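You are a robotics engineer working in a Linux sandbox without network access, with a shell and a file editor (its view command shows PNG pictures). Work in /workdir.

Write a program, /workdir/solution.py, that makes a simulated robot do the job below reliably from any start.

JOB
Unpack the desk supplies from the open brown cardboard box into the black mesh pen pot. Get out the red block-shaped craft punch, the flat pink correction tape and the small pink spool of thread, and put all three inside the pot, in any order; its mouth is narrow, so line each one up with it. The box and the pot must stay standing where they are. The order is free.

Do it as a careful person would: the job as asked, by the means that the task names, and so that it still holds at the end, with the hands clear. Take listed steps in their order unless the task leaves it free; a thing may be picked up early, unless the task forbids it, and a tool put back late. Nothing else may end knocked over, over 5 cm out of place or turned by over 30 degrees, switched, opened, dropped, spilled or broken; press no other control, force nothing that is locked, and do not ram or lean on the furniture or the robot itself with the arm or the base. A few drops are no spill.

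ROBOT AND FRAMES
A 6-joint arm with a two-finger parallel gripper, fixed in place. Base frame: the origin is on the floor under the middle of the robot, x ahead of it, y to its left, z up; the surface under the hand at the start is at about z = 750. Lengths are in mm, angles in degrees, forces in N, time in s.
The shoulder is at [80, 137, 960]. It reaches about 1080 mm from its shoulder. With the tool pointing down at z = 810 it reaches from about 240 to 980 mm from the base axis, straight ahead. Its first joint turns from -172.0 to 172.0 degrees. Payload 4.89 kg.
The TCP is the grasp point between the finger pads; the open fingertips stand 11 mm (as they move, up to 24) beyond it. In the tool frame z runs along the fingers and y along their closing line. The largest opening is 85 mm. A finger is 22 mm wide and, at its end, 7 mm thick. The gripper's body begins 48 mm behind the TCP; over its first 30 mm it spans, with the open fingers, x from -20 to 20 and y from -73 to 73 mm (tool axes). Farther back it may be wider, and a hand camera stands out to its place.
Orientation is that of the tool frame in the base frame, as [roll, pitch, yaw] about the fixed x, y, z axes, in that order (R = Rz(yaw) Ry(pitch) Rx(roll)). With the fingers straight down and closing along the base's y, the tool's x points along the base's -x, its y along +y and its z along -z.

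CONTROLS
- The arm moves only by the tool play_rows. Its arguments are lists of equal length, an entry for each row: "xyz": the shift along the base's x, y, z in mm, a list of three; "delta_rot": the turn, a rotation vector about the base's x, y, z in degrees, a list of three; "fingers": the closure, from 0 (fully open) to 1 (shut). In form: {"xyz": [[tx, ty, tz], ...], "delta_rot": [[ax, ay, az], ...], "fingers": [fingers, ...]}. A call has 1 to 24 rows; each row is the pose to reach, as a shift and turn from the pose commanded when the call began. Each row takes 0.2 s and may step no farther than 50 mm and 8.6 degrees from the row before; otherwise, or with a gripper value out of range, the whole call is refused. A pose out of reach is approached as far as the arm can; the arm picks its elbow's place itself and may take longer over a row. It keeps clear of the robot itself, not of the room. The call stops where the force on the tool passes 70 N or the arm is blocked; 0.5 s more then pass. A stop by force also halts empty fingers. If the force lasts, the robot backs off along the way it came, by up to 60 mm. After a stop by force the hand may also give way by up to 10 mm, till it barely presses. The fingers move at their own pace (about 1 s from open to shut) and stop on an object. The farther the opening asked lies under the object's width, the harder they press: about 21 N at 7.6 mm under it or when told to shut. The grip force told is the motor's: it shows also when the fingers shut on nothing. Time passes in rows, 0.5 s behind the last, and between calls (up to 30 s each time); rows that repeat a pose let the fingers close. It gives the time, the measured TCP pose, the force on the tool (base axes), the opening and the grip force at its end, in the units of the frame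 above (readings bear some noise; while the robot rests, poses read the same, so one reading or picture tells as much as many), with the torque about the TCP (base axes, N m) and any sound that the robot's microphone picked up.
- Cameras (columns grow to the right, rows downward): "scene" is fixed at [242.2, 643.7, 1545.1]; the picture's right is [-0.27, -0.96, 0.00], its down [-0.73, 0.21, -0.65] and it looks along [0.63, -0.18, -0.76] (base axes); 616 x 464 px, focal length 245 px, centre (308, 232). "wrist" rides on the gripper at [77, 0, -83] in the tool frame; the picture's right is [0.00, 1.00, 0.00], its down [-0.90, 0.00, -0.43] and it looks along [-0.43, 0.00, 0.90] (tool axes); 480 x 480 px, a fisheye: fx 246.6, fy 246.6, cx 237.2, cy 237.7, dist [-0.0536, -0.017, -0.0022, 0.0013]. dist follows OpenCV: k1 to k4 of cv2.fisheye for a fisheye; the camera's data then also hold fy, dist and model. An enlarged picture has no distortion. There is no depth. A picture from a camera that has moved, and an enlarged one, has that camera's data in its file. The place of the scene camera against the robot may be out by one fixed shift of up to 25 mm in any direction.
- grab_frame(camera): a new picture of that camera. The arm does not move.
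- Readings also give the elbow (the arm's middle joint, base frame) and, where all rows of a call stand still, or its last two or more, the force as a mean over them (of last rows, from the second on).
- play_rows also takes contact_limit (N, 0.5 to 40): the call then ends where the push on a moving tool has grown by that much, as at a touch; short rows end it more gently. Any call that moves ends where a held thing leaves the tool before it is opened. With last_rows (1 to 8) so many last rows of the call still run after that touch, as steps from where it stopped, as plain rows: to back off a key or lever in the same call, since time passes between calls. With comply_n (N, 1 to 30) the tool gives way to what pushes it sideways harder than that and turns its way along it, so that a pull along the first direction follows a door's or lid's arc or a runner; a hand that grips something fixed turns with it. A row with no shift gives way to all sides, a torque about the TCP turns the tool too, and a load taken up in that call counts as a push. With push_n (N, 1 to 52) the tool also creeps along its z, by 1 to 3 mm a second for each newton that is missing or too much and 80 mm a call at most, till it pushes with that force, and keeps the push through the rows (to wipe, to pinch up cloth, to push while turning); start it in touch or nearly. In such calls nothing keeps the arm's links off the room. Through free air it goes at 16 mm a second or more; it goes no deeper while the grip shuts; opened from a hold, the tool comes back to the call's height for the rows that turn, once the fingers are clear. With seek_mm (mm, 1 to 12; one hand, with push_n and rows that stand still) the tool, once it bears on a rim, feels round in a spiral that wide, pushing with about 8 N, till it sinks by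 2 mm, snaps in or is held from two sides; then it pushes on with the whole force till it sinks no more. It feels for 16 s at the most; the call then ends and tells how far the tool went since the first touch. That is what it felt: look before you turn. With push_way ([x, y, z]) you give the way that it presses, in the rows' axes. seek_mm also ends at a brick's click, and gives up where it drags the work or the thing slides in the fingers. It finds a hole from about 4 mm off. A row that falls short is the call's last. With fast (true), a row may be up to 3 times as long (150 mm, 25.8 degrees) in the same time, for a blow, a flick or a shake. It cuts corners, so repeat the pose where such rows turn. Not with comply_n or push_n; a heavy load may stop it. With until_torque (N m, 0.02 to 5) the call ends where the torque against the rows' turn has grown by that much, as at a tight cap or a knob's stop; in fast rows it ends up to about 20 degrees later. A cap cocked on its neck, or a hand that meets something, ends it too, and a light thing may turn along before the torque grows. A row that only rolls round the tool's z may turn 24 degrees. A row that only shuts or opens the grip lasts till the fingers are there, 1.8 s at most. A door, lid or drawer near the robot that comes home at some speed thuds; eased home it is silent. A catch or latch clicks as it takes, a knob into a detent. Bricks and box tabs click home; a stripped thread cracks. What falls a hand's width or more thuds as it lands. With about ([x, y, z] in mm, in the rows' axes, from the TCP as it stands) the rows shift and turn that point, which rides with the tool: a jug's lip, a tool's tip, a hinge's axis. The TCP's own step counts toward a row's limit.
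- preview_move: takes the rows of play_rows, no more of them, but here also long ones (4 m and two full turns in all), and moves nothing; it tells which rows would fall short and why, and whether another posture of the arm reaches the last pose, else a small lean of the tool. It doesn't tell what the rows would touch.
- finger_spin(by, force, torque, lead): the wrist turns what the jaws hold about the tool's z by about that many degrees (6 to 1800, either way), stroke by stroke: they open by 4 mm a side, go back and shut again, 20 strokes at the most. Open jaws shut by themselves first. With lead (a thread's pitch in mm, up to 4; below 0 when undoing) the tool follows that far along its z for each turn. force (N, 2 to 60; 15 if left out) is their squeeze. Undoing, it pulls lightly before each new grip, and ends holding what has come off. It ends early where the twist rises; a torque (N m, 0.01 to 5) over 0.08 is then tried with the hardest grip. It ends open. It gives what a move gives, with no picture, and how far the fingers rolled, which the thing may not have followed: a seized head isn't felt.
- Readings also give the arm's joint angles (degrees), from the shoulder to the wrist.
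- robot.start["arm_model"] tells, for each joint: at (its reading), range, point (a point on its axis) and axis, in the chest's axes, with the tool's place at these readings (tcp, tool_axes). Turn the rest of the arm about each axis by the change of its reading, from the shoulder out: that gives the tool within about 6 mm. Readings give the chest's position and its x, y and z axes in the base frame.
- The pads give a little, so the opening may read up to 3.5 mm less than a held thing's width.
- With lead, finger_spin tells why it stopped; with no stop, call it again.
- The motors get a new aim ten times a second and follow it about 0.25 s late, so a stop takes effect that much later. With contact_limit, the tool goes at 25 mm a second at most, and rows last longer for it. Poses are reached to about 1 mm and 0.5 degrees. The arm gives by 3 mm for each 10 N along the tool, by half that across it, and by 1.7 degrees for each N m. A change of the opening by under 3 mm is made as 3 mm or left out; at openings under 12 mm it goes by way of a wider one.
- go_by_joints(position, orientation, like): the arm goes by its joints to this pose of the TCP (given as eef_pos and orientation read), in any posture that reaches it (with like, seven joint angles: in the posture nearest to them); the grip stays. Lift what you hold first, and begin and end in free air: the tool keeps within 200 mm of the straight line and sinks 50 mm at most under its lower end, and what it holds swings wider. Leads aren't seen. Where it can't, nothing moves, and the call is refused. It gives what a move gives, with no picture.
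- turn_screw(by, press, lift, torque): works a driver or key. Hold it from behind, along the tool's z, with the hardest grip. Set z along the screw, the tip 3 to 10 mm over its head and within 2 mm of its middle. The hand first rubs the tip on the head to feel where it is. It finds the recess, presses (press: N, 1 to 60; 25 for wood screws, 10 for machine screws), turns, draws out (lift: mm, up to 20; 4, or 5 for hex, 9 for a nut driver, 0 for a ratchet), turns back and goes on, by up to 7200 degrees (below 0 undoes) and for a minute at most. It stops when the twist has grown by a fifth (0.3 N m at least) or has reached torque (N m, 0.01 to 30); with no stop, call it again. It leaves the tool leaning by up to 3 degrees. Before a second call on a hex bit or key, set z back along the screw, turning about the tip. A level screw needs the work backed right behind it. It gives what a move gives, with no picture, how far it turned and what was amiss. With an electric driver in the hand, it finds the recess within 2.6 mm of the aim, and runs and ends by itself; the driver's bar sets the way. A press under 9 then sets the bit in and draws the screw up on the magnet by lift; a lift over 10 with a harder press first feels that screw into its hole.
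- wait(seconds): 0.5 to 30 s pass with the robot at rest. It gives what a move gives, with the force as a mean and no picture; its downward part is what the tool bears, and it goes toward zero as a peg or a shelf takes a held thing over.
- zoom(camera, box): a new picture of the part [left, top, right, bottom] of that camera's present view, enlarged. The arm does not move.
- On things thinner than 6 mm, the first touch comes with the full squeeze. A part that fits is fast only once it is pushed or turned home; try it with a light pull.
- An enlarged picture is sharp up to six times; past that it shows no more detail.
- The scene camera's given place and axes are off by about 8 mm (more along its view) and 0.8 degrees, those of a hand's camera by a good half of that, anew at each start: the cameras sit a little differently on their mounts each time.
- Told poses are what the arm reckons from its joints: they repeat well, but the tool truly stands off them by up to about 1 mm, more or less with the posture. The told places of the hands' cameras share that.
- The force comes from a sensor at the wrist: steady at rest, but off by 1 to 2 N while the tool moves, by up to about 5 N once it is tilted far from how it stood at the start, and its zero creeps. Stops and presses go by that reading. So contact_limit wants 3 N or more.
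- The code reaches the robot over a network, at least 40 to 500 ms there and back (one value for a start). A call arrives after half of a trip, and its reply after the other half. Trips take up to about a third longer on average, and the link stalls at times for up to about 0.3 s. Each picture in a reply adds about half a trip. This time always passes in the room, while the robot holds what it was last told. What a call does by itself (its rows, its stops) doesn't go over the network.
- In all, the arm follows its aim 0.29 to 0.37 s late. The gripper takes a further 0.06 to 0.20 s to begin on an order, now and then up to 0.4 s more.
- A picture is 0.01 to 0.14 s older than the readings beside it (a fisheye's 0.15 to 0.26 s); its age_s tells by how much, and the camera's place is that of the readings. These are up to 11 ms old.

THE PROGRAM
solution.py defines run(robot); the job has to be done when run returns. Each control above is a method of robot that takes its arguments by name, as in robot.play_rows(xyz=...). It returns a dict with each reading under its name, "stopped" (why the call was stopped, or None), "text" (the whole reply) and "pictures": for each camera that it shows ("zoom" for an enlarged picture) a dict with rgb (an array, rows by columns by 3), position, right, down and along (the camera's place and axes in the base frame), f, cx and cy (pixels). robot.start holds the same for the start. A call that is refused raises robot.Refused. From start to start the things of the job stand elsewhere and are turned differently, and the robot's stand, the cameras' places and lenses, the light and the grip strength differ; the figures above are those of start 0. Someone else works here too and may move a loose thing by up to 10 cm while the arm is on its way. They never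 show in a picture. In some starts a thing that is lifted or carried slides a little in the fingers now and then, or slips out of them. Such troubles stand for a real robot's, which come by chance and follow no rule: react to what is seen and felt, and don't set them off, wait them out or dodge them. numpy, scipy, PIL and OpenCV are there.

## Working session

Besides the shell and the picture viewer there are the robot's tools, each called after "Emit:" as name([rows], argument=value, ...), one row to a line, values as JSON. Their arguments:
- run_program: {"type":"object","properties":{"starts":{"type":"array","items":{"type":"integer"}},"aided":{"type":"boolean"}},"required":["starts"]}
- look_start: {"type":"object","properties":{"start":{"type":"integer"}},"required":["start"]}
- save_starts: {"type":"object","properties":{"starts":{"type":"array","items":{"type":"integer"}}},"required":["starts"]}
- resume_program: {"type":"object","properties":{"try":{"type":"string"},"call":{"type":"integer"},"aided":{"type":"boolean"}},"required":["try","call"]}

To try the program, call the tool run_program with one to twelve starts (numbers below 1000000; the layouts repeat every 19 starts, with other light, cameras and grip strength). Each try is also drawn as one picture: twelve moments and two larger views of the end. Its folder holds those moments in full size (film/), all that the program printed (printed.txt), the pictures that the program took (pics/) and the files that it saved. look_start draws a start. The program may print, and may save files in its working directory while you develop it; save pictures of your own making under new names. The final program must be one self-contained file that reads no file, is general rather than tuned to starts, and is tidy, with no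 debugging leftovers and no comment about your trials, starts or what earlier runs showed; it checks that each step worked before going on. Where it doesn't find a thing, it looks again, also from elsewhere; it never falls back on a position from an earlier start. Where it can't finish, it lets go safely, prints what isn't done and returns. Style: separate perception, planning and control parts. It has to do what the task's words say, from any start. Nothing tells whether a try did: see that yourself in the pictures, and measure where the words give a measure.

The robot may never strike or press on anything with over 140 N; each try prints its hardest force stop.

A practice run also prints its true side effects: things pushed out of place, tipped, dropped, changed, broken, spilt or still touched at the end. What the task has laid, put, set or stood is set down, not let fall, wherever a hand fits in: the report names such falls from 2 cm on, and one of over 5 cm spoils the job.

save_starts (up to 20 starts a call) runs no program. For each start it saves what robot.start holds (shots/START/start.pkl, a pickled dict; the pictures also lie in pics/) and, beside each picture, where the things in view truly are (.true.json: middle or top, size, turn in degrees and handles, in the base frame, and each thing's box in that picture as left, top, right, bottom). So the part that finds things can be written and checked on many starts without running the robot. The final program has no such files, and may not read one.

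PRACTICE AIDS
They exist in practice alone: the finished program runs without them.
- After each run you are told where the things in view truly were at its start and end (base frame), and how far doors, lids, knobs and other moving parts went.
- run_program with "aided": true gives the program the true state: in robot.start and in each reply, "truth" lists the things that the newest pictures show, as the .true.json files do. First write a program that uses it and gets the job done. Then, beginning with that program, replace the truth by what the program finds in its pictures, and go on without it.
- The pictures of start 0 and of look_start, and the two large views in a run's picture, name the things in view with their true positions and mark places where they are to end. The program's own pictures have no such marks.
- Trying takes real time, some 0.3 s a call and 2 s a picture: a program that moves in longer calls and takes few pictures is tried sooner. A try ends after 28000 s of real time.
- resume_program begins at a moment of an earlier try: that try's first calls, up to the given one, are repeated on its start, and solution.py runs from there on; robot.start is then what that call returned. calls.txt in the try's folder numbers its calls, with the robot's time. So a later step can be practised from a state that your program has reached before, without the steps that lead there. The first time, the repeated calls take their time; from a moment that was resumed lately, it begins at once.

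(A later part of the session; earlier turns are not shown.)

Emit:
run_program(starts=[100,101,102,103,104,105,106,107,108,109], aided=false)

```text
start 100: the program ran to its end; ended at 217 s after 96 calls; force stops 0; side effects: none; picture: runs/022_start100/film.png
truly, at the start (base frame, mm): correction tape middle [640.0, 60.0, 760.0], turned -90.0 degrees; pen pot middle [739.0, -152.0, 799.0], turned -131.0 degrees; craft punch middle [640.0, 150.0, 765.0], turned -90.0 degrees; thread spool middle [640.0, 235.0, 774.0], turned -90.0 degrees
truly, at the end (base frame, mm): correction tape middle [737.0, -151.0, 806.0], turned -115.0 degrees; pen pot middle [739.0, -152.0, 799.0], turned -131.0 degrees; craft punch middle [737.0, -158.0, 766.0], turned -15.0 degrees; thread spool middle [737.0, -163.0, 824.0], turned -73.0 degrees; punch button middle [737.0, -160.0, 785.0], slid to -0.0 (shut 0.0, open 6.0); review notepad middle [879.0, -102.0, 752.0], turned -89.0 degrees; bead bracelet middle [860.0, 26.0, 755.0], turned -90.0 degrees; flower ruler middle [901.0, -26.0, 751.0], turned -89.0 degrees; chilli sticker sheet middle [889.0, -220.0, 750.0], its own corners [[798.0, -160.0, 750.0], [801.0, -283.0, 751.0], [979.0, -280.0, 750.0], [977.0, -157.0, 750.0]], 100% lying open; bouquet sticker middle [926.0, 34.0, 750.0], turned -90.0 degrees; reading sticker middle [868.0, 94.0, 750.0], turned -90.0 degrees; tube cap middle [921.0, -275.0, 764.0], turned 87.0 degrees; dark rose sticker middle [979.0, -65.0, 750.0], turned -90.0 degrees; cushion sticker middle [985.0, -112.0, 750.0], turned -90.0 degrees; sachets stock box middle [640.0, 150.0, 808.0], turned 0.0 degrees; eye patch sachet middle [870.0, -335.0, 754.0], turned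 -85.0 degrees
truly, parts that move: punch button slides from 0 (shut) to 6 (open) mm: -0 at the start, -0 to -0 on the way, -0 at the end
All three things are in the pot.

start 101: the program ran to its end; ended at 232 s after 101 calls; force stops 0; side effects: none; picture: runs/022_start101/film.png
truly, at the start (base frame, mm): correction tape middle [690.0, 160.0, 760.0], turned -90.0 degrees; pen pot middle [626.0, -298.0, 799.0], turned -20.0 degrees; craft punch middle [690.0, 250.0, 765.0], turned -90.0 degrees; thread spool middle [690.0, 335.0, 774.0], turned -90.0 degrees
truly, at the end (base frame, mm): correction tape middle [620.0, -298.0, 798.0], turned -107.0 degrees; pen pot middle [625.0, -299.0, 799.0], turned -21.0 degrees; craft punch middle [630.0, -296.0, 766.0], turned 156.0 degrees; thread spool middle [623.0, -303.0, 819.0], turned -177.0 degrees; punch button middle [631.0, -294.0, 785.0], slid to -0.0 (shut 0.0, open 6.0); eye patch sachet middle [920.0, -235.0, 754.0], turned -85.0 degrees; face mask sachet middle [929.0, -325.0, 751.0], turned -88.0 degrees; chilli sticker sheet middle [939.0, -120.0, 750.0], its own corners [[848.0, -60.0, 750.0], [851.0, -183.0, 751.0], [1029.0, -180.0, 750.0], [1027.0, -57.0, 750.0]], 100% lying open; tube cap middle [971.0, -175.0, 764.0], turned 87.0 degrees; review notepad middle [929.0, -2.0, 752.0], turned -89.0 degrees; hand cream tube middle [1027.0, -178.0, 760.0], turned 87.0 degrees
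truly, parts that move: punch button slides from 0 (shut) to 6 (open) mm: -0 at the start, -0 to -0 on the way, -0 at the end
All three things are in the pot.

start 102: the program ran to its end; ended at 208 s after 96 calls; force stops 0; side effects: none; picture: runs/022_start102/film.png
truly, at the start (base frame, mm): correction tape middle [690.0, 110.0, 760.0], turned -90.0 degrees; pen pot middle [785.0, -135.0, 799.0], turned 137.0 degrees; craft punch middle [690.0, 200.0, 765.0], turned -90.0 degrees; thread spool middle [690.0, 285.0, 774.0], turned -90.0 degrees; sachets stock box middle [690.0, 200.0, 808.0], turned 0.0 degrees; punch button middle [688.0, 200.0, 785.0], slid to -0.0 (shut 0.0, open 6.0)
truly, at the end (base frame, mm): correction tape middle [779.0, -135.0, 806.0], turned -111.0 degrees; pen pot middle [785.0, -135.0, 799.0], turned 136.0 degrees; craft punch middle [781.0, -139.0, 766.0], turned -17.0 degrees; thread spool middle [786.0, -147.0, 824.0], turned -61.0 degrees; punch button middle [781.0, -140.0, 785.0], slid to -0.0 (shut 0.0, open 6.0); review notepad middle [929.0, -52.0, 752.0], turned -89.0 degrees; chilli sticker sheet middle [939.0, -170.0, 750.0], its own corners [[848.0, -110.0, 750.0], [851.0, -233.0, 751.0], [1029.0, -230.0, 750.0], [1027.0, -107.0, 750.0]], 100% lying open; flower ruler middle [951.0, 24.0, 751.0], turned -89.0 degrees; bead bracelet middle [910.0, 76.0, 755.0], turned -90.0 degrees; tube cap middle [971.0, -225.0, 764.0], turned 87.0 degrees; eye patch sachet middle [920.0, -285.0, 754.0], turned -85.0 degrees; cushion sticker middle [1035.0, -62.0, 750.0], turned -90.0 degrees; dark rose sticker middle [1029.0, -15.0, 750.0], turned -90.0 degrees; bouquet sticker middle [976.0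, 84.0, 750.0], turned -90.0 degrees; reading sticker middle [918.0, 144.0, 750.0], turned -90.0 degrees; hand cream tube middle [1027.0, -228.0, 760.0], turned 87.0 degrees
truly, parts that move: punch button slides from 0 (shut) to 6 (open) mm: -0 at the start, -0 to -0 on the way, -0 at the end
All three things are in the pot.

start 103: the program ran to its end; ended at 310 s after 138 calls; force stops 0; side effects: none; picture: runs/022_start103/film.png
truly, at the start (base frame, mm): correction tape middle [640.0, 160.0, 760.0], turned -90.0 degrees; pen pot middle [704.0, -109.0, 799.0], turned -161.0 degrees; craft punch middle [640.0, 250.0, 765.0], turned -90.0 degrees; thread spool middle [640.0, 335.0, 774.0], turned -90.0 degrees; sachets stock box middle [640.0, 250.0, 808.0], turned 0.0 degrees; punch button middle [638.0, 250.0, 785.0], slid to -0.0 (shut 0.0, open 6.0)
truly, at the end (base frame, mm): correction tape middle [702.0, -108.0, 806.0], turned -116.0 degrees; pen pot middle [704.0, -109.0, 799.0], turned -161.0 degrees; craft punch middle [700.0, -107.0, 766.0], turned 39.0 degrees; thread spool middle [703.0, -120.0, 824.0], turned -151.0 degrees; punch button middle [701.0, -108.0, 785.0], slid to -0.0 (shut 0.0, open 6.0); review notepad middle [879.0, -2.0, 752.0], turned -89.0 degrees; chilli sticker sheet middle [889.0, -120.0, 750.0], its own corners [[798.0, -60.0, 750.0], [801.0, -183.0, 751.0], [979.0, -180.0, 750.0], [977.0, -57.0, 750.0]], 100% lying open; flower ruler middle [901.0, 74.0, 751.0], turned -89.0 degrees; tube cap middle [921.0, -175.0, 764.0], turned 87.0 degrees; bead bracelet middle [860.0, 126.0, 755.0], turned -90.0 degrees; eye patch sachet middle [870.0, -235.0, 754.0], turned -85.0 degrees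; cushion sticker middle [985.0, -12.0, 750.0], turned -90.0 degrees; hand cream tube middle [977.0, -178.0, 760.0], turned 87.0 degrees; dark rose sticker middle [979.0, 35.0, 750.0], turned -90.0 degrees; sachets stock box middle [640.0, 250.0, 808.0], turned 0.0 degrees; bouquet sticker middle [926.0, 134.0, 750.0], turned -90.0 degrees
truly, parts that move: punch button slides from 0 (shut) to 6 (open) mm: -0 at the start, -0 to -0 on the way, -0 at the end
The thread spool: stopped in row 19: the held thing left the tool; the commanded pose is now the measured one.
The thread spool: stopped in row 5: the held thing left the tool; the commanded pose is now the measured one.
All three things are in the pot.

start 104: the program ran to its end; ended at 491 s after 194 calls; force stops 0; side effects: none; picture: runs/022_start104/film.png
truly, at the start (base frame, mm): correction tape middle [590.0, 160.0, 760.0], turned -90.0 degrees; pen pot middle [675.0, -79.0, 799.0], turned 140.0 degrees; craft punch middle [590.0, 250.0, 765.0], turned -90.0 degrees; thread spool middle [590.0, 335.0, 774.0], turned -90.0 degrees
truly, at the end (base frame, mm): correction tape middle [679.0, -77.0, 798.0], turned -73.0 degrees; pen pot middle [675.0, -79.0, 799.0], turned 140.0 degrees; craft punch middle [676.0, -82.0, 766.0], turned -180.0 degrees; thread spool middle [674.0, -72.0, 820.0], turned 1.0 degrees; review notepad middle [829.0, -2.0, 752.0], turned -89.0 degrees; chilli sticker sheet middle [839.0, -120.0, 750.0], its own corners [[748.0, -60.0, 750.0], [751.0, -183.0, 751.0], [929.0, -180.0, 750.0], [927.0, -57.0, 750.0]], 100% lying open; bead bracelet middle [810.0, 126.0, 755.0], turned -90.0 degrees; flower ruler middle [851.0, 74.0, 751.0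], turned -89.0 degrees; tube cap middle [871.0, -175.0, 764.0], turned 87.0 degrees; eye patch sachet middle [820.0, -235.0, 754.0], turned -85.0 degrees; bouquet sticker middle [876.0, 134.0, 750.0], turned -90.0 degrees; cushion sticker middle [935.0, -12.0, 750.0], turned -90.0 degrees; dark rose sticker middle [929.0, 35.0, 750.0], turned -90.0 degrees; reading sticker middle [818.0, 194.0, 750.0], turned -90.0 degrees; sachets stock box middle [590.0, 250.0, 808.0], turned 0.0 degrees; hand cream tube middle [927.0, -178.0, 760.0], turned 87.0 degrees
truly, parts that move: punch button slides from 0 (shut) to 6 (open) mm: -0 at the start, -0 to -0 on the way, -0 at the end
The craft punch: stopped in row 9: the held thing left the tool; the commanded pose is now the measured one.
The correction tape: stopped in row 6: the held thing left the tool; the commanded pose is now the measured one.
The correction tape: stopped in row 20: the held thing left the tool; the commanded pose is now the measured one.
The correction tape: stopped in row 8: the held thing left the tool; the commanded pose is now the measured one.
All three things are in the pot.

start 105: the program ran to its end; ended at 203 s after 96 calls; force stops 0; side effects: none; picture: runs/022_start105/film.png
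truly, at the start (base frame, mm): correction tape middle [590.0, 110.0, 760.0], turned -90.0 degrees; pen pot middle [662.0, -361.0, 799.0], turned -123.0 degrees; craft punch middle [590.0, 200.0, 765.0], turned -90.0 degrees; thread spool middle [590.0, 285.0, 774.0], turned -90.0 degrees; sachets stock box middle [590.0, 200.0, 808.0], turned 0.0 degrees; punch button middle [588.0, 200.0, 785.0], slid to -0.0 (shut 0.0, open 6.0); bead bracelet middle [810.0, 76.0, 755.0], turned -90.0 degrees; review notepad middle [829.0, -52.0, 752.0], turned -89.0 degrees; reading sticker middle [818.0, 144.0, 750.0], turned -90.0 degrees; flower ruler middle [851.0, 24.0, 751.0], turned -89.0 degrees
truly, at the end (base frame, mm): correction tape middle [659.0, -359.0, 798.0], turned -123.0 degrees; pen pot middle [662.0, -361.0, 799.0], turned -124.0 degrees; craft punch middle [657.0, -362.0, 766.0], turned -27.0 degrees; thread spool middle [661.0, -351.0, 820.0], turned 180.0 degrees; punch button middle [656.0, -364.0, 785.0], slid to -0.0 (shut 0.0, open 6.0); eye patch sachet middle [820.0, -285.0, 754.0], turned -85.0 degrees; face mask sachet middle [829.0, -374.0, 751.0], turned -88.0 degrees; tube cap middle [871.0, -225.0, 764.0], turned 87.0 degrees; chilli sticker sheet middle [839.0, -170.0, 750.0], its own corners [[748.0, -110.0, 750.0], [751.0, -233.0, 751.0], [930.0, -230.0, 750.0], [927.0, -106.0, 750.0]], 100% lying open; hand cream tube middle [927.0, -228.0, 760.0], turned 87.0 degrees; lip mask sachet middle [942.0, -285.0, 752.0], turned -89.0 degrees; review notepad middle [829.0, -52.0, 752.0], turned -89.0 degrees; towel bear middle [974.0, -397.0, 772.0]; shower steamer middle [996.0, -325.0, 760.0], turned -90.0 degrees; heart powder puff middle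 [1033.0, -310.0, 781.0], turned -90.0 degrees; organza sponge bag middle [1046.0, -249.0, 777.0], turned -90.0 degrees
truly, parts that move: punch button slides from 0 (shut) to 6 (open) mm: -0 at the start, -0 to -0 on the way, -0 at the end
All three things are in the pot.

start 106: the program ran to its end; ended at 263 s after 127 calls; force stops 0; side effects: none; picture: runs/022_start106/film.png
truly, at the start (base frame, mm): correction tape middle [640.0, 110.0, 760.0], turned -90.0 degrees; pen pot middle [676.0, -315.0, 799.0], turned 16.0 degrees; craft punch middle [640.0, 200.0, 765.0], turned -90.0 degrees; thread spool middle [640.0, 285.0, 774.0], turned -90.0 degrees
truly, at the end (base frame, mm): correction tape middle [668.0, -316.0, 805.0], turned -110.0 degrees; pen pot middle [675.0, -317.0, 799.0], turned 16.0 degrees; craft punch middle [675.0, -318.0, 766.0], turned 4.0 degrees; thread spool middle [683.0, -320.0, 824.0], turned -1.0 degrees; eye patch sachet middle [870.0, -285.0, 754.0], turned -85.0 degrees; face mask sachet middle [879.0, -375.0, 751.0], turned -88.0 degrees; chilli sticker sheet middle [889.0, -170.0, 750.0], its own corners [[798.0, -110.0, 750.0], [801.0, -233.0, 751.0], [979.0, -230.0, 750.0], [977.0, -107.0, 750.0]], 100% lying open; tube cap middle [921.0, -225.0, 764.0], turned 87.0 degrees; review notepad middle [879.0, -52.0, 752.0], turned -89.0 degrees; hand cream tube middle [977.0, -228.0, 760.0], turned 87.0 degrees; lip mask sachet middle [992.0, -285.0, 752.0], turned -89.0 degrees; towel bear middle [1024.0, -397.0, 772.0]; flower ruler middle [901.0, 24.0, 751.0], turned -89.0 degrees; cushion sticker middle [985.0, -62.0, 750.0], turned -90.0 degrees; shower steamer middle [1046.0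, -326.0, 760.0], turned -90.0 degrees; bead bracelet middle [860.0, 76.0, 755.0], turned -90.0 degrees
truly, parts that move: punch button slides from 0 (shut) to 6 (open) mm: -0 at the start, -0 to -0 on the way, -0 at the end
The craft punch: it does not lie as it did.
The craft punch: the thing slipped out.
The thread spool: stopped in row 20: the held thing left the tool; the commanded pose is now the measured one.
All three things are in the pot.

start 107: the program ran to its end; ended at 544 s after 263 calls; force stops 0; side effects: none; picture: runs/022_start107/film.png
truly, at the start (base frame, mm): correction tape middle [690.0, 160.0, 760.0], turned -90.0 degrees; pen pot middle [602.0, -70.0, 799.0], turned 82.0 degrees; craft punch middle [690.0, 250.0, 765.0], turned -90.0 degrees; thread spool middle [690.0, 335.0, 774.0], turned -90.0 degrees; sachets stock box middle [690.0, 250.0, 808.0], turned 0.0 degrees; punch button middle [688.0, 250.0, 785.0], slid to -0.0 (shut 0.0, open 6.0)
truly, at the end (base frame, mm): correction tape middle [597.0, -69.0, 798.0], turned -124.0 degrees; pen pot middle [601.0, -71.0, 799.0], turned 82.0 degrees; craft punch middle [608.0, -74.0, 766.0], turned -22.0 degrees; thread spool middle [594.0, -63.0, 819.0], turned -177.0 degrees; punch button middle [607.0, -75.0, 785.0], slid to -0.0 (shut 0.0, open 6.0); sachets stock box middle [690.0, 250.0, 808.0], turned 0.0 degrees; review notepad middle [929.0, -2.0, 752.0], turned -89.0 degrees; bead bracelet middle [910.0, 126.0, 755.0], turned -90.0 degrees; chilli sticker sheet middle [939.0, -120.0, 750.0], its own corners [[848.0, -60.0, 750.0], [851.0, -183.0, 751.0], [1029.0, -180.0, 750.0], [1027.0, -57.0, 750.0]], 100% lying open; flower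 ruler middle [951.0, 74.0, 751.0], turned -89.0 degrees; reading sticker middle [918.0, 194.0, 750.0], turned -90.0 degrees; eye patch sachet middle [920.0, -235.0, 754.0], turned -85.0 degrees; tube cap middle [971.0, -175.0, 764.0], turned 87.0 degrees; bouquet sticker middle [976.0, 134.0, 750.0], turned -90.0 degrees
truly, parts that move: punch button slides from 0 (shut) to 6 (open) mm: -0 at the start, -0 to -0 on the way, -0 at the end
The craft punch: stopped in row 7: the held thing left the tool; the commanded pose is now the measured one.
The craft punch: it does not lie as it did.
The thread spool: it is no longer between the fingers.
The thread spool: it is no longer between the fingers.
The thread spool: it is no longer between the fingers.
The thread spool: stopped in row 8: the held thing left the tool; the commanded pose is now the measured one.
The thread spool: it does not lie as it did.
All three things are in the pot.

start 108: the program ran to its end; ended at 304 s after 124 calls; force stops 0; side effects: none; picture: runs/022_start108/film.png
truly, at the start (base frame, mm): correction tape middle [690.0, 110.0, 760.0], turned -90.0 degrees; pen pot middle [744.0, -127.0, 799.0], turned -70.0 degrees; craft punch middle [690.0, 200.0, 765.0], turned -90.0 degrees; thread spool middle [690.0, 285.0, 774.0], turned -90.0 degrees; sachets stock box middle [690.0, 200.0, 808.0], turned 0.0 degrees; punch button middle [688.0, 200.0, 785.0], slid to -0.0 (shut 0.0, open 6.0)
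truly, at the end (base frame, mm): correction tape middle [742.0, -125.0, 805.0], turned -115.0 degrees; pen pot middle [743.0, -127.0, 799.0], turned -71.0 degrees; craft punch middle [739.0, -122.0, 766.0], turned -6.0 degrees; thread spool middle [743.0, -138.0, 823.0], turned -73.0 degrees; punch button middle [739.0, -124.0, 785.0], slid to -0.0 (shut 0.0, open 6.0); review notepad middle [929.0, -52.0, 752.0], turned -89.0 degrees; chilli sticker sheet middle [939.0, -170.0, 750.0], its own corners [[848.0, -110.0, 750.0], [851.0, -233.0, 751.0], [1029.0, -230.0, 750.0], [1027.0, -107.0, 750.0]], 100% lying open; bead bracelet middle [910.0, 76.0, 755.0], turned -90.0 degrees; flower ruler middle [951.0, 24.0, 751.0], turned -89.0 degrees; sachets stock box middle [690.0, 200.0, 808.0], turned 0.0 degrees; tube cap middle [971.0, -225.0, 764.0], turned 87.0 degrees; eye patch sachet middle [920.0, -285.0, 754.0], turned -85.0 degrees; reading sticker middle [918.0, 144.0, 750.0], turned -90.0 degrees; bouquet sticker middle [976.0, 84.0, 750.0], turned -90.0 degrees; cushion sticker middle [1035.0, -62.0, 750.0], turned -90.0 degrees; dark rose sticker middle [1029.0, -15.0, 750.0], turned -90.0 degrees
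truly, parts that move: punch button slides from 0 (shut) to 6 (open) mm: -0 at the start, -0 to -0 on the way, -0 at the end
The correction tape: it does not lie as it did.
All three things are in the pot.

start 109: the program ran to its end; ended at 464 s after 230 calls; force stops 0; side effects: none; picture: runs/022_start109/film.png
truly, at the start (base frame, mm): correction tape middle [690.0, 60.0, 760.0], turned -90.0 degrees; pen pot middle [781.0, -329.0, 799.0], turned 117.0 degrees; craft punch middle [690.0, 150.0, 765.0], turned -90.0 degrees; thread spool middle [690.0, 235.0, 774.0], turned -90.0 degrees; sachets stock box middle [690.0, 150.0, 808.0], turned 0.0 degrees; punch button middle [688.0, 150.0, 785.0], slid to -0.0 (shut 0.0, open 6.0)
truly, at the end (base frame, mm): correction tape middle [776.0, -328.0, 798.0], turned -120.0 degrees; pen pot middle [779.0, -330.0, 799.0], turned 116.0 degrees; craft punch middle [780.0, -328.0, 766.0], turned -8.0 degrees; thread spool middle [779.0, -330.0, 819.0], turned 0.0 degrees; eye patch sachet middle [920.0, -335.0, 754.0], turned -86.0 degrees; chilli sticker sheet middle [942.0, -219.0, 750.0], its own corners [[852.0, -158.0, 750.0], [853.0, -281.0, 751.0], [1032.0, -280.0, 750.0], [1031.0, -157.0, 750.0]], 100% lying open; tube cap middle [971.0, -275.0, 764.0], turned 87.0 degrees; face mask sachet middle [929.0, -424.0, 751.0], turned -88.0 degrees; review notepad middle [929.0, -102.0, 752.0], turned -89.0 degrees; hand cream tube middle [1027.0, -278.0, 760.0], turned 87.0 degrees; lip mask sachet middle [1042.0, -335.0, 752.0], turned -89.0 degrees; cushion sticker middle [1035.0, -112.0, 750.0], turned -90.0 degrees; flower ruler middle [951.0, -26.0, 751.0], turned -89.0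 degrees; shower steamer middle [1096.0, -375.0, 760.0], turned -90.0 degrees; index tab pack middle [1112.0, -224.0, 751.0], turned -91.0 degrees; dark rose sticker middle [1029.0, -65.0, 750.0], turned -90.0 degrees
truly, parts that move: punch button slides from 0 (shut) to 6 (open) mm: -0 at the start, -0 to -0 on the way, -0 at the end
The craft punch: stopped in row 6: the held thing left the tool; the commanded pose is now the measured one.
The craft punch: stopped in row 9: the held thing left the tool; the commanded pose is now the measured one.
The craft punch: stopped in row 12: the held thing left the tool; the commanded pose is now the measured one.
The craft punch: stopped in row 5: the held thing left the tool; the commanded pose is now the measured one.
The craft punch: the fingers did not close on it.
The correction tape: stopped in row 10: the held thing left the tool; the commanded pose is now the measured one.
The thread spool: stopped in row 7: the held thing left the tool; the commanded pose is now the measured one.
All three things are in the pot.
```

View /workdir/runs/022_start109/film.png

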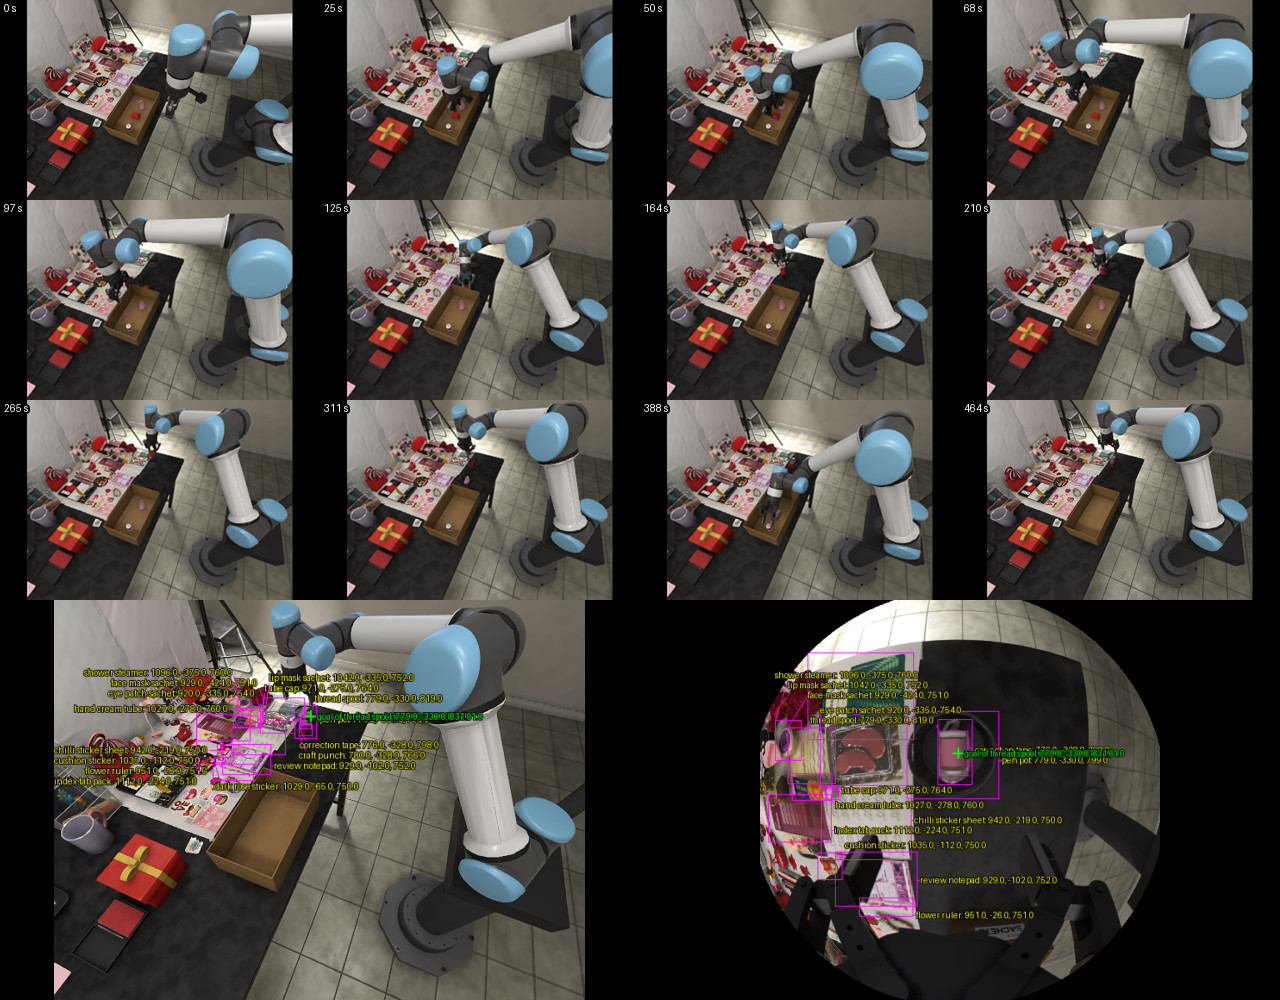

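View /workdir/runs/022_start107/film.png

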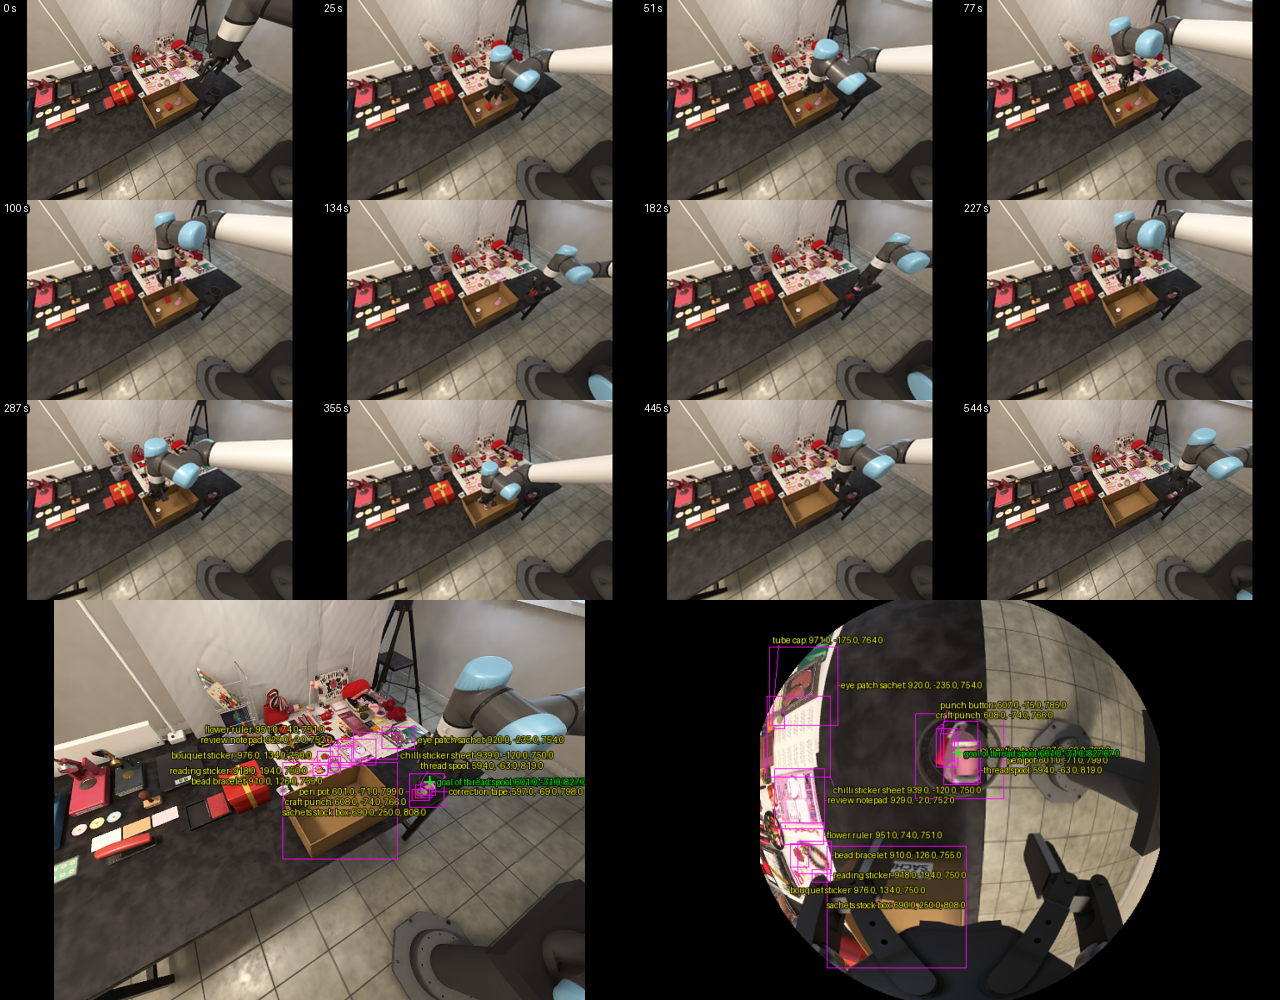

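```bash
cd /workdir; sed -n 960,1424p solution.py
```

```text
    wanted = Stance.placing(CAMERA_IN_TOOL[:3, 3], camera_position, heading, tilt)
    outward = direction(heading_of(camera_position))
    nearer = (wanted.shifted(-back * outward).unwound() for back in range(0, 300, 15))
    return next((stance for stance in nearer if stance.shifted(15 * outward).reachable()), wanted)


# ======================================================================================
# Control
# ======================================================================================

TOUCH_FORCE = 3.5   # N, that ends a careful move
DRAG_FORCE = 3.0    # N, with which the fingertips bear on a thing to draw it along
ATTEMPTS = 18       # for an item in one turn
MISSES = 3          # grasps that may miss in a row before the item is nudged


class Setback(Exception):
    """A step did not work out; the hand has to get clear and look again."""


class Unseen(Setback):
    """A thing was not found, though it was looked for from everywhere."""


class Arm:
    """Moves, grips and takes pictures."""

    def __init__(self, robot):
        self.robot, self.reading = robot, robot.start
        self.lens = robot.start["pictures"]["wrist"]
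        self.calibration = Calibration()
        self.frame = self.measured_frame()
        self.closure = 0.0

    def measured_frame(self):
        rotation = Rotation.from_euler("xyz", self.reading["orientation"], degrees=True)
        return pose(self.reading["eef_pos"], rotation.as_matrix())

    @property
    def stance(self):
        return Stance.of(self.frame)

    @property
    def width(self):
        return float(self.reading["grip_width"])

    @property
    def holding(self):
        return self.closure == 1.0 and self.width > 6

    def play(self, frames, **limits):
        """Plays poses as rows and tells whether the last one was reached."""
        for first in range(0, len(frames), 20):
            rows = frames[first:first + 20]
            turns = Rotation.from_matrix([row[:3, :3] @ self.frame[:3, :3].T for row in rows])
            self.reading = self.robot.play_rows(
                xyz=[(row[:3, 3] - self.frame[:3, 3]).tolist() for row in rows],
                delta_rot=turns.as_rotvec(degrees=True).tolist(), fingers=[self.closure] * len(rows), **limits)
            if self.reading["stopped"]:
                self.frame = self.measured_frame()
                return False
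            self.frame = rows[-1]
        return bool(np.linalg.norm(self.measured_frame()[:3, 3] - self.frame[:3, 3]) < 8)

    def rows_to(self, target, step):
        start = self.stance
        angle = np.hypot(target.heading - start.heading, target.tilt - start.tilt)
        count = int(max(np.linalg.norm(target.position - start.position) / step, angle / 7.5)) + 1
        return [start.toward(target, (k + 1) / count).frame for k in range(count)] + [target.frame] * 2

    def move(self, target, step=35.0):
        """Goes straight through free air."""
        if not self.play(self.rows_to(target, step)):
            raise Setback(self.reading["stopped"] or "the arm fell short")

    def feel(self, target, step=5.0, limit=TOUCH_FORCE):
        """Goes straight and slowly; tells whether it got there without touching anything."""
        held, width = self.holding, self.width
        arrived = self.play(self.rows_to(target, step), contact_limit=limit)
        if held and (not self.holding or self.width < width - 14):
            raise Setback("the thing slipped out")
        return arrived

    def rake(self, way, lowest_z):
        """Draws the fingertips along a way in small steps, bearing lightly on what lies under them."""
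        unloaded = np.array(self.robot.wait(seconds=0.6)["contact_force"])
        left = steps = int(np.linalg.norm(way) / 2.5)
        force = np.zeros(3)
        for _ in range(steps + 50):
            room = self.frame[2, 3] - lowest_z
            goes_on = force[2] < 3 * DRAG_FORCE and (force[2] > DRAG_FORCE / 2 or room < 0.1)
            rise = np.clip((force[2] - DRAG_FORCE) / 5, -room, 1.5)
            played = self.play([self.stance.shifted(goes_on * way / steps + (0, 0, rise)).frame] * 3)
            force, left = self.reading["contact_force"] - unloaded, left - goes_on
            if not played or not left or np.linalg.norm(force[:2]) > 4 * DRAG_FORCE:
                return

    def rise(self):
        if self.frame[2, 3] < TRAVEL_Z - 3:
            self.move(self.stance.at_height(TRAVEL_Z), step=20.0)

    def travel(self, target):
        """Goes up, and across to the target or to the travel height over it."""
        self.rise()
        self.move(target.at_height(max(target.position[2], TRAVEL_Z)))

    def set_opening(self, opening):
        self.closure = float(np.clip(1 - opening / MAX_OPENING, 0, 1))
        self.play([self.frame] * 4)

    def still_holding(self):
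        """Whether the fingers hold something once they have had the time to shut."""
        if self.holding:
            self.set_opening(0)
        return self.holding

    def look(self, point=None, radius=60.0):
        """A picture of the wrist camera, enlarged round a point if one is given."""
        if point is None:
            picture = self.robot.grab_frame(camera="wrist")["pictures"]["wrist"]
        else:
            camera = self.frame @ CAMERA_IN_TOOL @ self.calibration.mount
            box = zoom_box(self.lens, moved(np.linalg.inv(camera), point), radius)
            picture = self.robot.zoom(camera="wrist", box=box)["pictures"]["zoom"]
        view = View(picture, self.width, self.calibration)
        self.frame = view.tool
        return view


class Job:
    """Finds the box and the pot, and packs the items one after the other."""

    def __init__(self, robot):
        self.arm, self.scene = Arm(robot), Scene()
        self.attempt = None         # the stance that the hand is making for, until it holds the thing
        self.last_grasp = None      # where the held thing can be put back
        self.pot_before = None      # the view into the pot, and its centre, before the next item goes in

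    # ----- Finding things -----

    def survey(self, spot, heading=180.0):
        """A wide picture from high over a spot of the table."""
        self.arm.travel(viewpoint((spot[0], spot[1], BOX_RIM_Z + 210) + 25 * direction(heading), heading, 12.0))
        return self.arm.look()

    def table_spots(self, near):
        """Spots whose pictures cover the table within reach, the nearest first."""
        x = 640.0 if self.scene.box is None else self.scene.box[0, 3]
        spots = [np.array([x, y]) for y in (-450, -200, 50, 300, 550)]
        return sorted(spots, key=lambda spot: np.linalg.norm(spot - near[:2]))

    def locate_box(self):
        arm = self.arm
        view = View(arm.lens, arm.width, arm.calibration)
        for spot in [None, *self.table_spots(arm.frame[:3, 3])]:
            view = view if spot is None else self.survey(spot)
            arm.calibration.gains = arm.calibration.gains * colour_gains(view)
            for middle, _ in cardboard_patches(View(view.picture, view.opening, arm.calibration)):
                for _ in range(2):
                    if middle[0] < 300 or np.linalg.norm(middle[:2]) > 900:
                        break
                    above = self.survey(middle)
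                    box = find_box(above)
                    if box is None:
                        break
                    if np.linalg.norm(box[:2, 3] - middle[:2]) < 50:
                        self.scene.box = box
                        return above
                    middle = box[:3, 3]
        raise Unseen("the box was not found")

    def calibrate(self, box_view):
        """Measures the camera's mount and colour cast with the fingers just over the box."""
        arm, box = self.arm, self.scene.box
        arm.calibration.gains = arm.calibration.gains * colour_gains(box_view)
        box_views = [View(box_view.picture, box_view.opening, arm.calibration)]
        box_views += [self.survey(box[:3, 3], heading) for heading in (90.0, 270.0)]
        for shift in (0, -60, 60):
            stance = Stance(moved(box, (0, shift, BOX_RIM_Z + 32)) - (25, 0, 0), 180.0)
            arm.travel(stance)
            arm.move(stance)
            views = []
            for opening in (MAX_OPENING, 40.0):
                arm.set_opening(opening)
                views.append(arm.look(moved(arm.frame, (0, 0, 10)), 70.0))
            mount = find_mount(views, box_views, box)
            if mount is not None:
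                arm.calibration.mount = mount
                return
        print("The camera's mount could not be measured; going on with its given place.")

    def over_pot(self, pot):
        """Looks down into a pot that is thought to be at this place; gives the view and its centre or None."""
        self.arm.travel(viewpoint((pot[0], pot[1] - 10, POT_RIM_Z + 185), 270.0, 10.0))
        view = self.arm.look((*pot, POT_RIM_Z), 75.0)
        centre, quality = find_pot(view, pot, 25.0)
        return view, (centre if quality > GOOD_RING else None)

    def locate_pot(self):
        """Finds the pot afresh, first near where it was last seen; gives a view into it."""
        known = self.scene.pot
        if known is not None:
            view, centre = self.over_pot(known)
            if centre is not None:
                self.scene.pot = centre
                return view
        for spot in self.table_spots(self.scene.box[:2, 3] - (0, 400) if known is None else known):
            guess, quality = find_pot(self.survey(spot), spot, 260.0)
            if quality > GOOD_RING and not in_box(self.scene.box, (*guess, 0)):
                view, centre = self.over_pot(guess)
                if centre is not None:
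                    self.scene.pot = centre
                    return view
        raise Unseen("the pot was not found")

    def sight(self, item, expected, bias=0.0):
        """The pose of an item from an enlarged picture of where it is expected, and the quality of the fit.

        bias favours the way in which it is expected to lie.
        """
        point = expected[:3, 3]
        silhouette = things_in(self.arm.look(point), self.scene.box_round(point))

        def allowed(other):
            return np.linalg.norm(other[:2] - point[:2]) < 45

        tracked = track_item(silhouette, item, expected)
        found = find_item(silhouette, item, self.scene.floor_at(point), allowed)
        return tracked if tracked[1] + bias > found[1] else found

    def locate_in_box(self, item):
        """Updates the box and what lies in it; gives the item's pose or None."""
        scene = self.scene
        for shift in (0, 70):
            view = self.survey(moved(scene.box, (0, shift, 0)))
            box = find_box(view)
            scene.box = scene.box if box is None else box
            silhouette, scene.loose = things_in(view, scene.box), {}
            for other in ITEMS:
                if other not in scene.packed:
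                    place, quality = find_item(silhouette, other, BOX_FLOOR_Z, lambda p: in_box(scene.box, p))
                    if quality > POOR_FIT:
                        scene.loose[other] = place
            if item in scene.loose:
                place, quality = self.sight(item, scene.loose[item], -0.06)
                if quality > POOR_FIT:
                    return place
        return None

    def locate_on_table(self, item, spot, radius):
        """Looks for an item outside the box within a radius of a spot; gives its pose or None."""
        scene = self.scene

        def allowed(point):
            return (np.linalg.norm(point[:2] - spot[:2]) < radius and not in_box(scene.box, point)
                    and np.linalg.norm(point[:2] - scene.pot) > POT_OUTER)

        rough, quality = find_item(things_in(self.survey(spot)), item, TABLE_Z, allowed)
        if quality <= POOR_FIT:
            return None
        self.arm.travel(viewpoint((rough[0, 3] - 20, rough[1, 3], BOX_RIM_Z + 160)))
        place, quality = self.sight(item, rough, -0.06)
        return place if quality > GOOD_FIT and allowed(place[:3, 3]) else None

    def is_in_pot(self, item):
        after = self.locate_pot(), self.scene.pot
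        within, on_rim = newly_in_pot(item, self.pot_before, after)
        arrived = within > 90 and on_rim < 25
        if arrived:
            self.pot_before = after
        return arrived

    def locate(self, item, lost_at):
        """The item's pose, or None if it lies in the pot. lost_at is where the hand last was with it."""
        place = self.locate_in_box(item)
        if place is None:
            place = self.locate_on_table(item, lost_at, 130.0)
        if place is not None or self.is_in_pot(item):
            return place
        for spot in self.table_spots(lost_at):
            place = self.locate_on_table(item, spot, 200.0)
            if place is not None:
                return place
        raise Unseen("it cannot be seen anywhere")

    # ----- Handling things -----

    def approach(self, stance, height):
        """Comes down to some height over a stance."""
        self.attempt = stance
        self.arm.travel(stance)
        if not self.arm.feel(stance.shifted((0, 0, height))):
            raise Setback("the hand touched something on its way down")

    def take(self, item, place, planner):
        """Grips the item; planner(place, near) gives a grasp or None. Gives the grasp and the item's pose."""
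        arm, scene = self.arm, self.scene
        first = planner(place, None)
        arm.set_opening(first.opening)
        self.approach(first.stance, CHECK_HEIGHT)
        grasp = first
        if scene.in_sight(arm.stance, place[:3, 3]):
            place, quality = self.sight(item, place, 0.1)
            grasp = planner(place, first.stance) if quality > POOR_FIT else None
            if grasp is None or not alike(grasp.stance, first.stance):
                raise Setback("it does not lie as it did")
        if arm.feel(grasp.stance.shifted((0, 0, CHECK_HEIGHT - 6))):
            arm.feel(grasp.stance, step=2.6)
        if arm.frame[2, 3] > grasp.stance.position[2] + 4:
            raise Setback("the fingers touched something before they were round it")
        if scene.in_sight(arm.stance, place[:3, 3]):
            silhouette = things_in(arm.look(place[:3, 3]), scene.box_round(place[:3, 3]))
            if colour_share(silhouette, item, place) < 0.2:
                raise Setback("it is no longer between the fingers")
        arm.set_opening(0)
        if not (arm.holding and -item.waist - 4 < arm.width - grasp.width < 4):
            arm.set_opening(grasp.opening)
            raise Setback("the fingers did not close on it")
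        self.attempt, self.last_grasp = None, grasp
        return grasp, place

    def set_down(self, stance, opening):
        """Lowers the held thing until it rests, lets go and rises."""
        self.arm.feel(stance.shifted((0, 0, 8)))
        self.arm.feel(stance.shifted((0, 0, 0.5)), step=2.0)
        self.arm.set_opening(opening)
        self.arm.rise()

    def shift(self, item, place):
        """Moves an item that cannot be gripped for the pot to a freer place in the box."""
        arm, scene = self.arm, self.scene
        targets = free_places(scene, item, place)

        def planner(place, near):
            grasps = loose_grasps(scene, item, place, near)[:15]
            return next((g for g in grasps if plan_shift(scene, item, place, g, targets)), None)

        if planner(place, None) is None:
            self.drag(item, place)
            return
        grasp, place = self.take(item, place, planner)
        end, lift = plan_shift(scene, item, place, grasp, targets)
        if not (arm.feel(arm.stance.shifted((0, 0, lift))) and arm.feel(end.shifted((0, 0, lift)))):
            end = arm.stance.at_height(end.position[2])
        self.set_down(end, grasp.opening)

    def drag(self, item, place):
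        """Draws an item to a freer place with a light touch of the shut fingers on its top."""
        arm, plan = self.arm, plan_drag(self.scene, item, place)
        if plan is None:
            raise Setback("there is no room for the fingers at it")
        start, way = plan
        arm.set_opening(0)
        self.approach(start, 40.0)
        lowest_z = start.position[2] - 4
        if not arm.feel(start.shifted((0, 0, 9)), step=2.6):
            lowest_z = arm.frame[2, 3] - 8
            arm.move(arm.stance.shifted((0, 0, 3)))
        arm.rake(way, lowest_z)
        arm.rise()
        self.scene.failures.append(start)
        self.scene.dead_ends.append(place[:3, 3])

    def line_up(self, item, in_tool):
        """Measures the pot and the held item in one picture; gives the insertion and the item's pose in the hand."""
        arm, scene = self.arm, self.scene
        pinch = in_tool[:3, 3]
        for _ in range(2):
            arm.travel(Stance.placing(pinch, (scene.pot[0], scene.pot[1] + 65, TRAVEL_Z - 15), 270.0, 12.0))
            view = arm.look((scene.pot[0], scene.pot[1] + 30, POT_RIM_Z + 35), 75.0)
            measured, quality = find_held(view, item, in_tool)
            in_tool = measured if quality > GOOD_FIT else in_tool
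            centre, quality = find_pot(view, scene.pot, 25.0, view.mask_of(item.parts, view.tool @ in_tool))
            if quality > GOOD_RING:
                scene.pot = centre
                insertion = plan_insertion(scene, item, in_tool, arm.width)
                if insertion:
                    return insertion, in_tool
            self.locate_pot()
        raise Setback("it could not be lined up with the pot")

    def insert(self, item, in_tool):
        """Lowers the held item into the pot and lets go once it is within the mouth."""
        arm = self.arm
        for slack in (1.5, 1.5, 8.0):
            plan, in_tool = self.line_up(item, in_tool)
            arm.travel(plan.stance)
            if arm.feel(plan.stance.at_height(plan.entry_z)):
                arm.feel(plan.stance, step=2.5)
            if arm.frame[2, 3] > plan.inside_z + slack:
                continue
            view = arm.look((*self.scene.pot, POT_RIM_Z) + 20 * direction(plan.stance.heading), 70.0)
            centre, quality = find_pot(view, self.scene.pot, 15.0)
            if quality > FAINT_RING and np.linalg.norm(centre - self.scene.pot) < 10:
                arm.set_opening(plan.opening)
                arm.move(arm.stance.at_height(plan.entry_z), step=8.0)
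                return
        self.scene.failures.append(self.last_grasp.stance)
        raise Setback("it did not go into the pot's mouth")

    def get_clear(self):
        """Puts back what the hand still holds, and rises with the fingers open."""
        arm = self.arm
        for _ in range(3):
            try:
                if arm.still_holding():
                    arm.travel(self.last_grasp.stance)
                    self.set_down(self.last_grasp.stance, self.last_grasp.opening)
                arm.rise()
                arm.set_opening(MAX_OPENING)
                return
            except (Setback, arm.robot.Refused) as setback:
                print(f"While getting clear: {setback}.")

    def pack(self, item):
        """Gets one item into the pot; tells whether it is there."""
        scene = self.scene
        scene.failures, scene.dead_ends = [], []
        misses, lost_at = 0, scene.box[:3, 3]
        for _ in range(ATTEMPTS):
            self.attempt = None
            try:
                place = self.locate(item, lost_at)
                if place is None:
                    return True
                if misses >= MISSES:
                    misses = 0
                    self.drag(item, place)
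                elif plan_grasp(scene, item, place) is None:
                    self.shift(item, place)
                else:
                    _, place = self.take(item, place, lambda place, near: plan_grasp(scene, item, place, near))
                    misses = 0
                    self.insert(item, np.linalg.inv(self.arm.frame) @ place)
                    if self.is_in_pot(item):
                        return True
                    lost_at = scene.pot
            except Setback as setback:
                print(f"The {item.name}: {setback}.")
                if isinstance(setback, Unseen):
                    return False
                if self.attempt:
                    scene.failures.append(self.attempt)
                    misses += 1
                lost_at = self.arm.frame[:3, 3]
                self.get_clear()
        return False

    def run(self):
        try:
            self.arm.set_opening(MAX_OPENING)
            self.calibrate(self.locate_box())
            self.pot_before = self.locate_pot(), self.scene.pot
            for item in ITEMS * 2:      # what fails gets a second turn once the others are out of its way
                if item not in self.scene.packed and self.pack(item):
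                    self.scene.packed.append(item)
        except (Setback, self.arm.robot.Refused) as trouble:
            print(f"Giving up: {trouble}.")
        self.get_clear()
        missing = [item.name for item in ITEMS if item not in self.scene.packed]
        print("Not in the pot: " + ", ".join(missing) + "." if missing else "All three things are in the pot.")


def run(robot):
    Job(robot).run()
```

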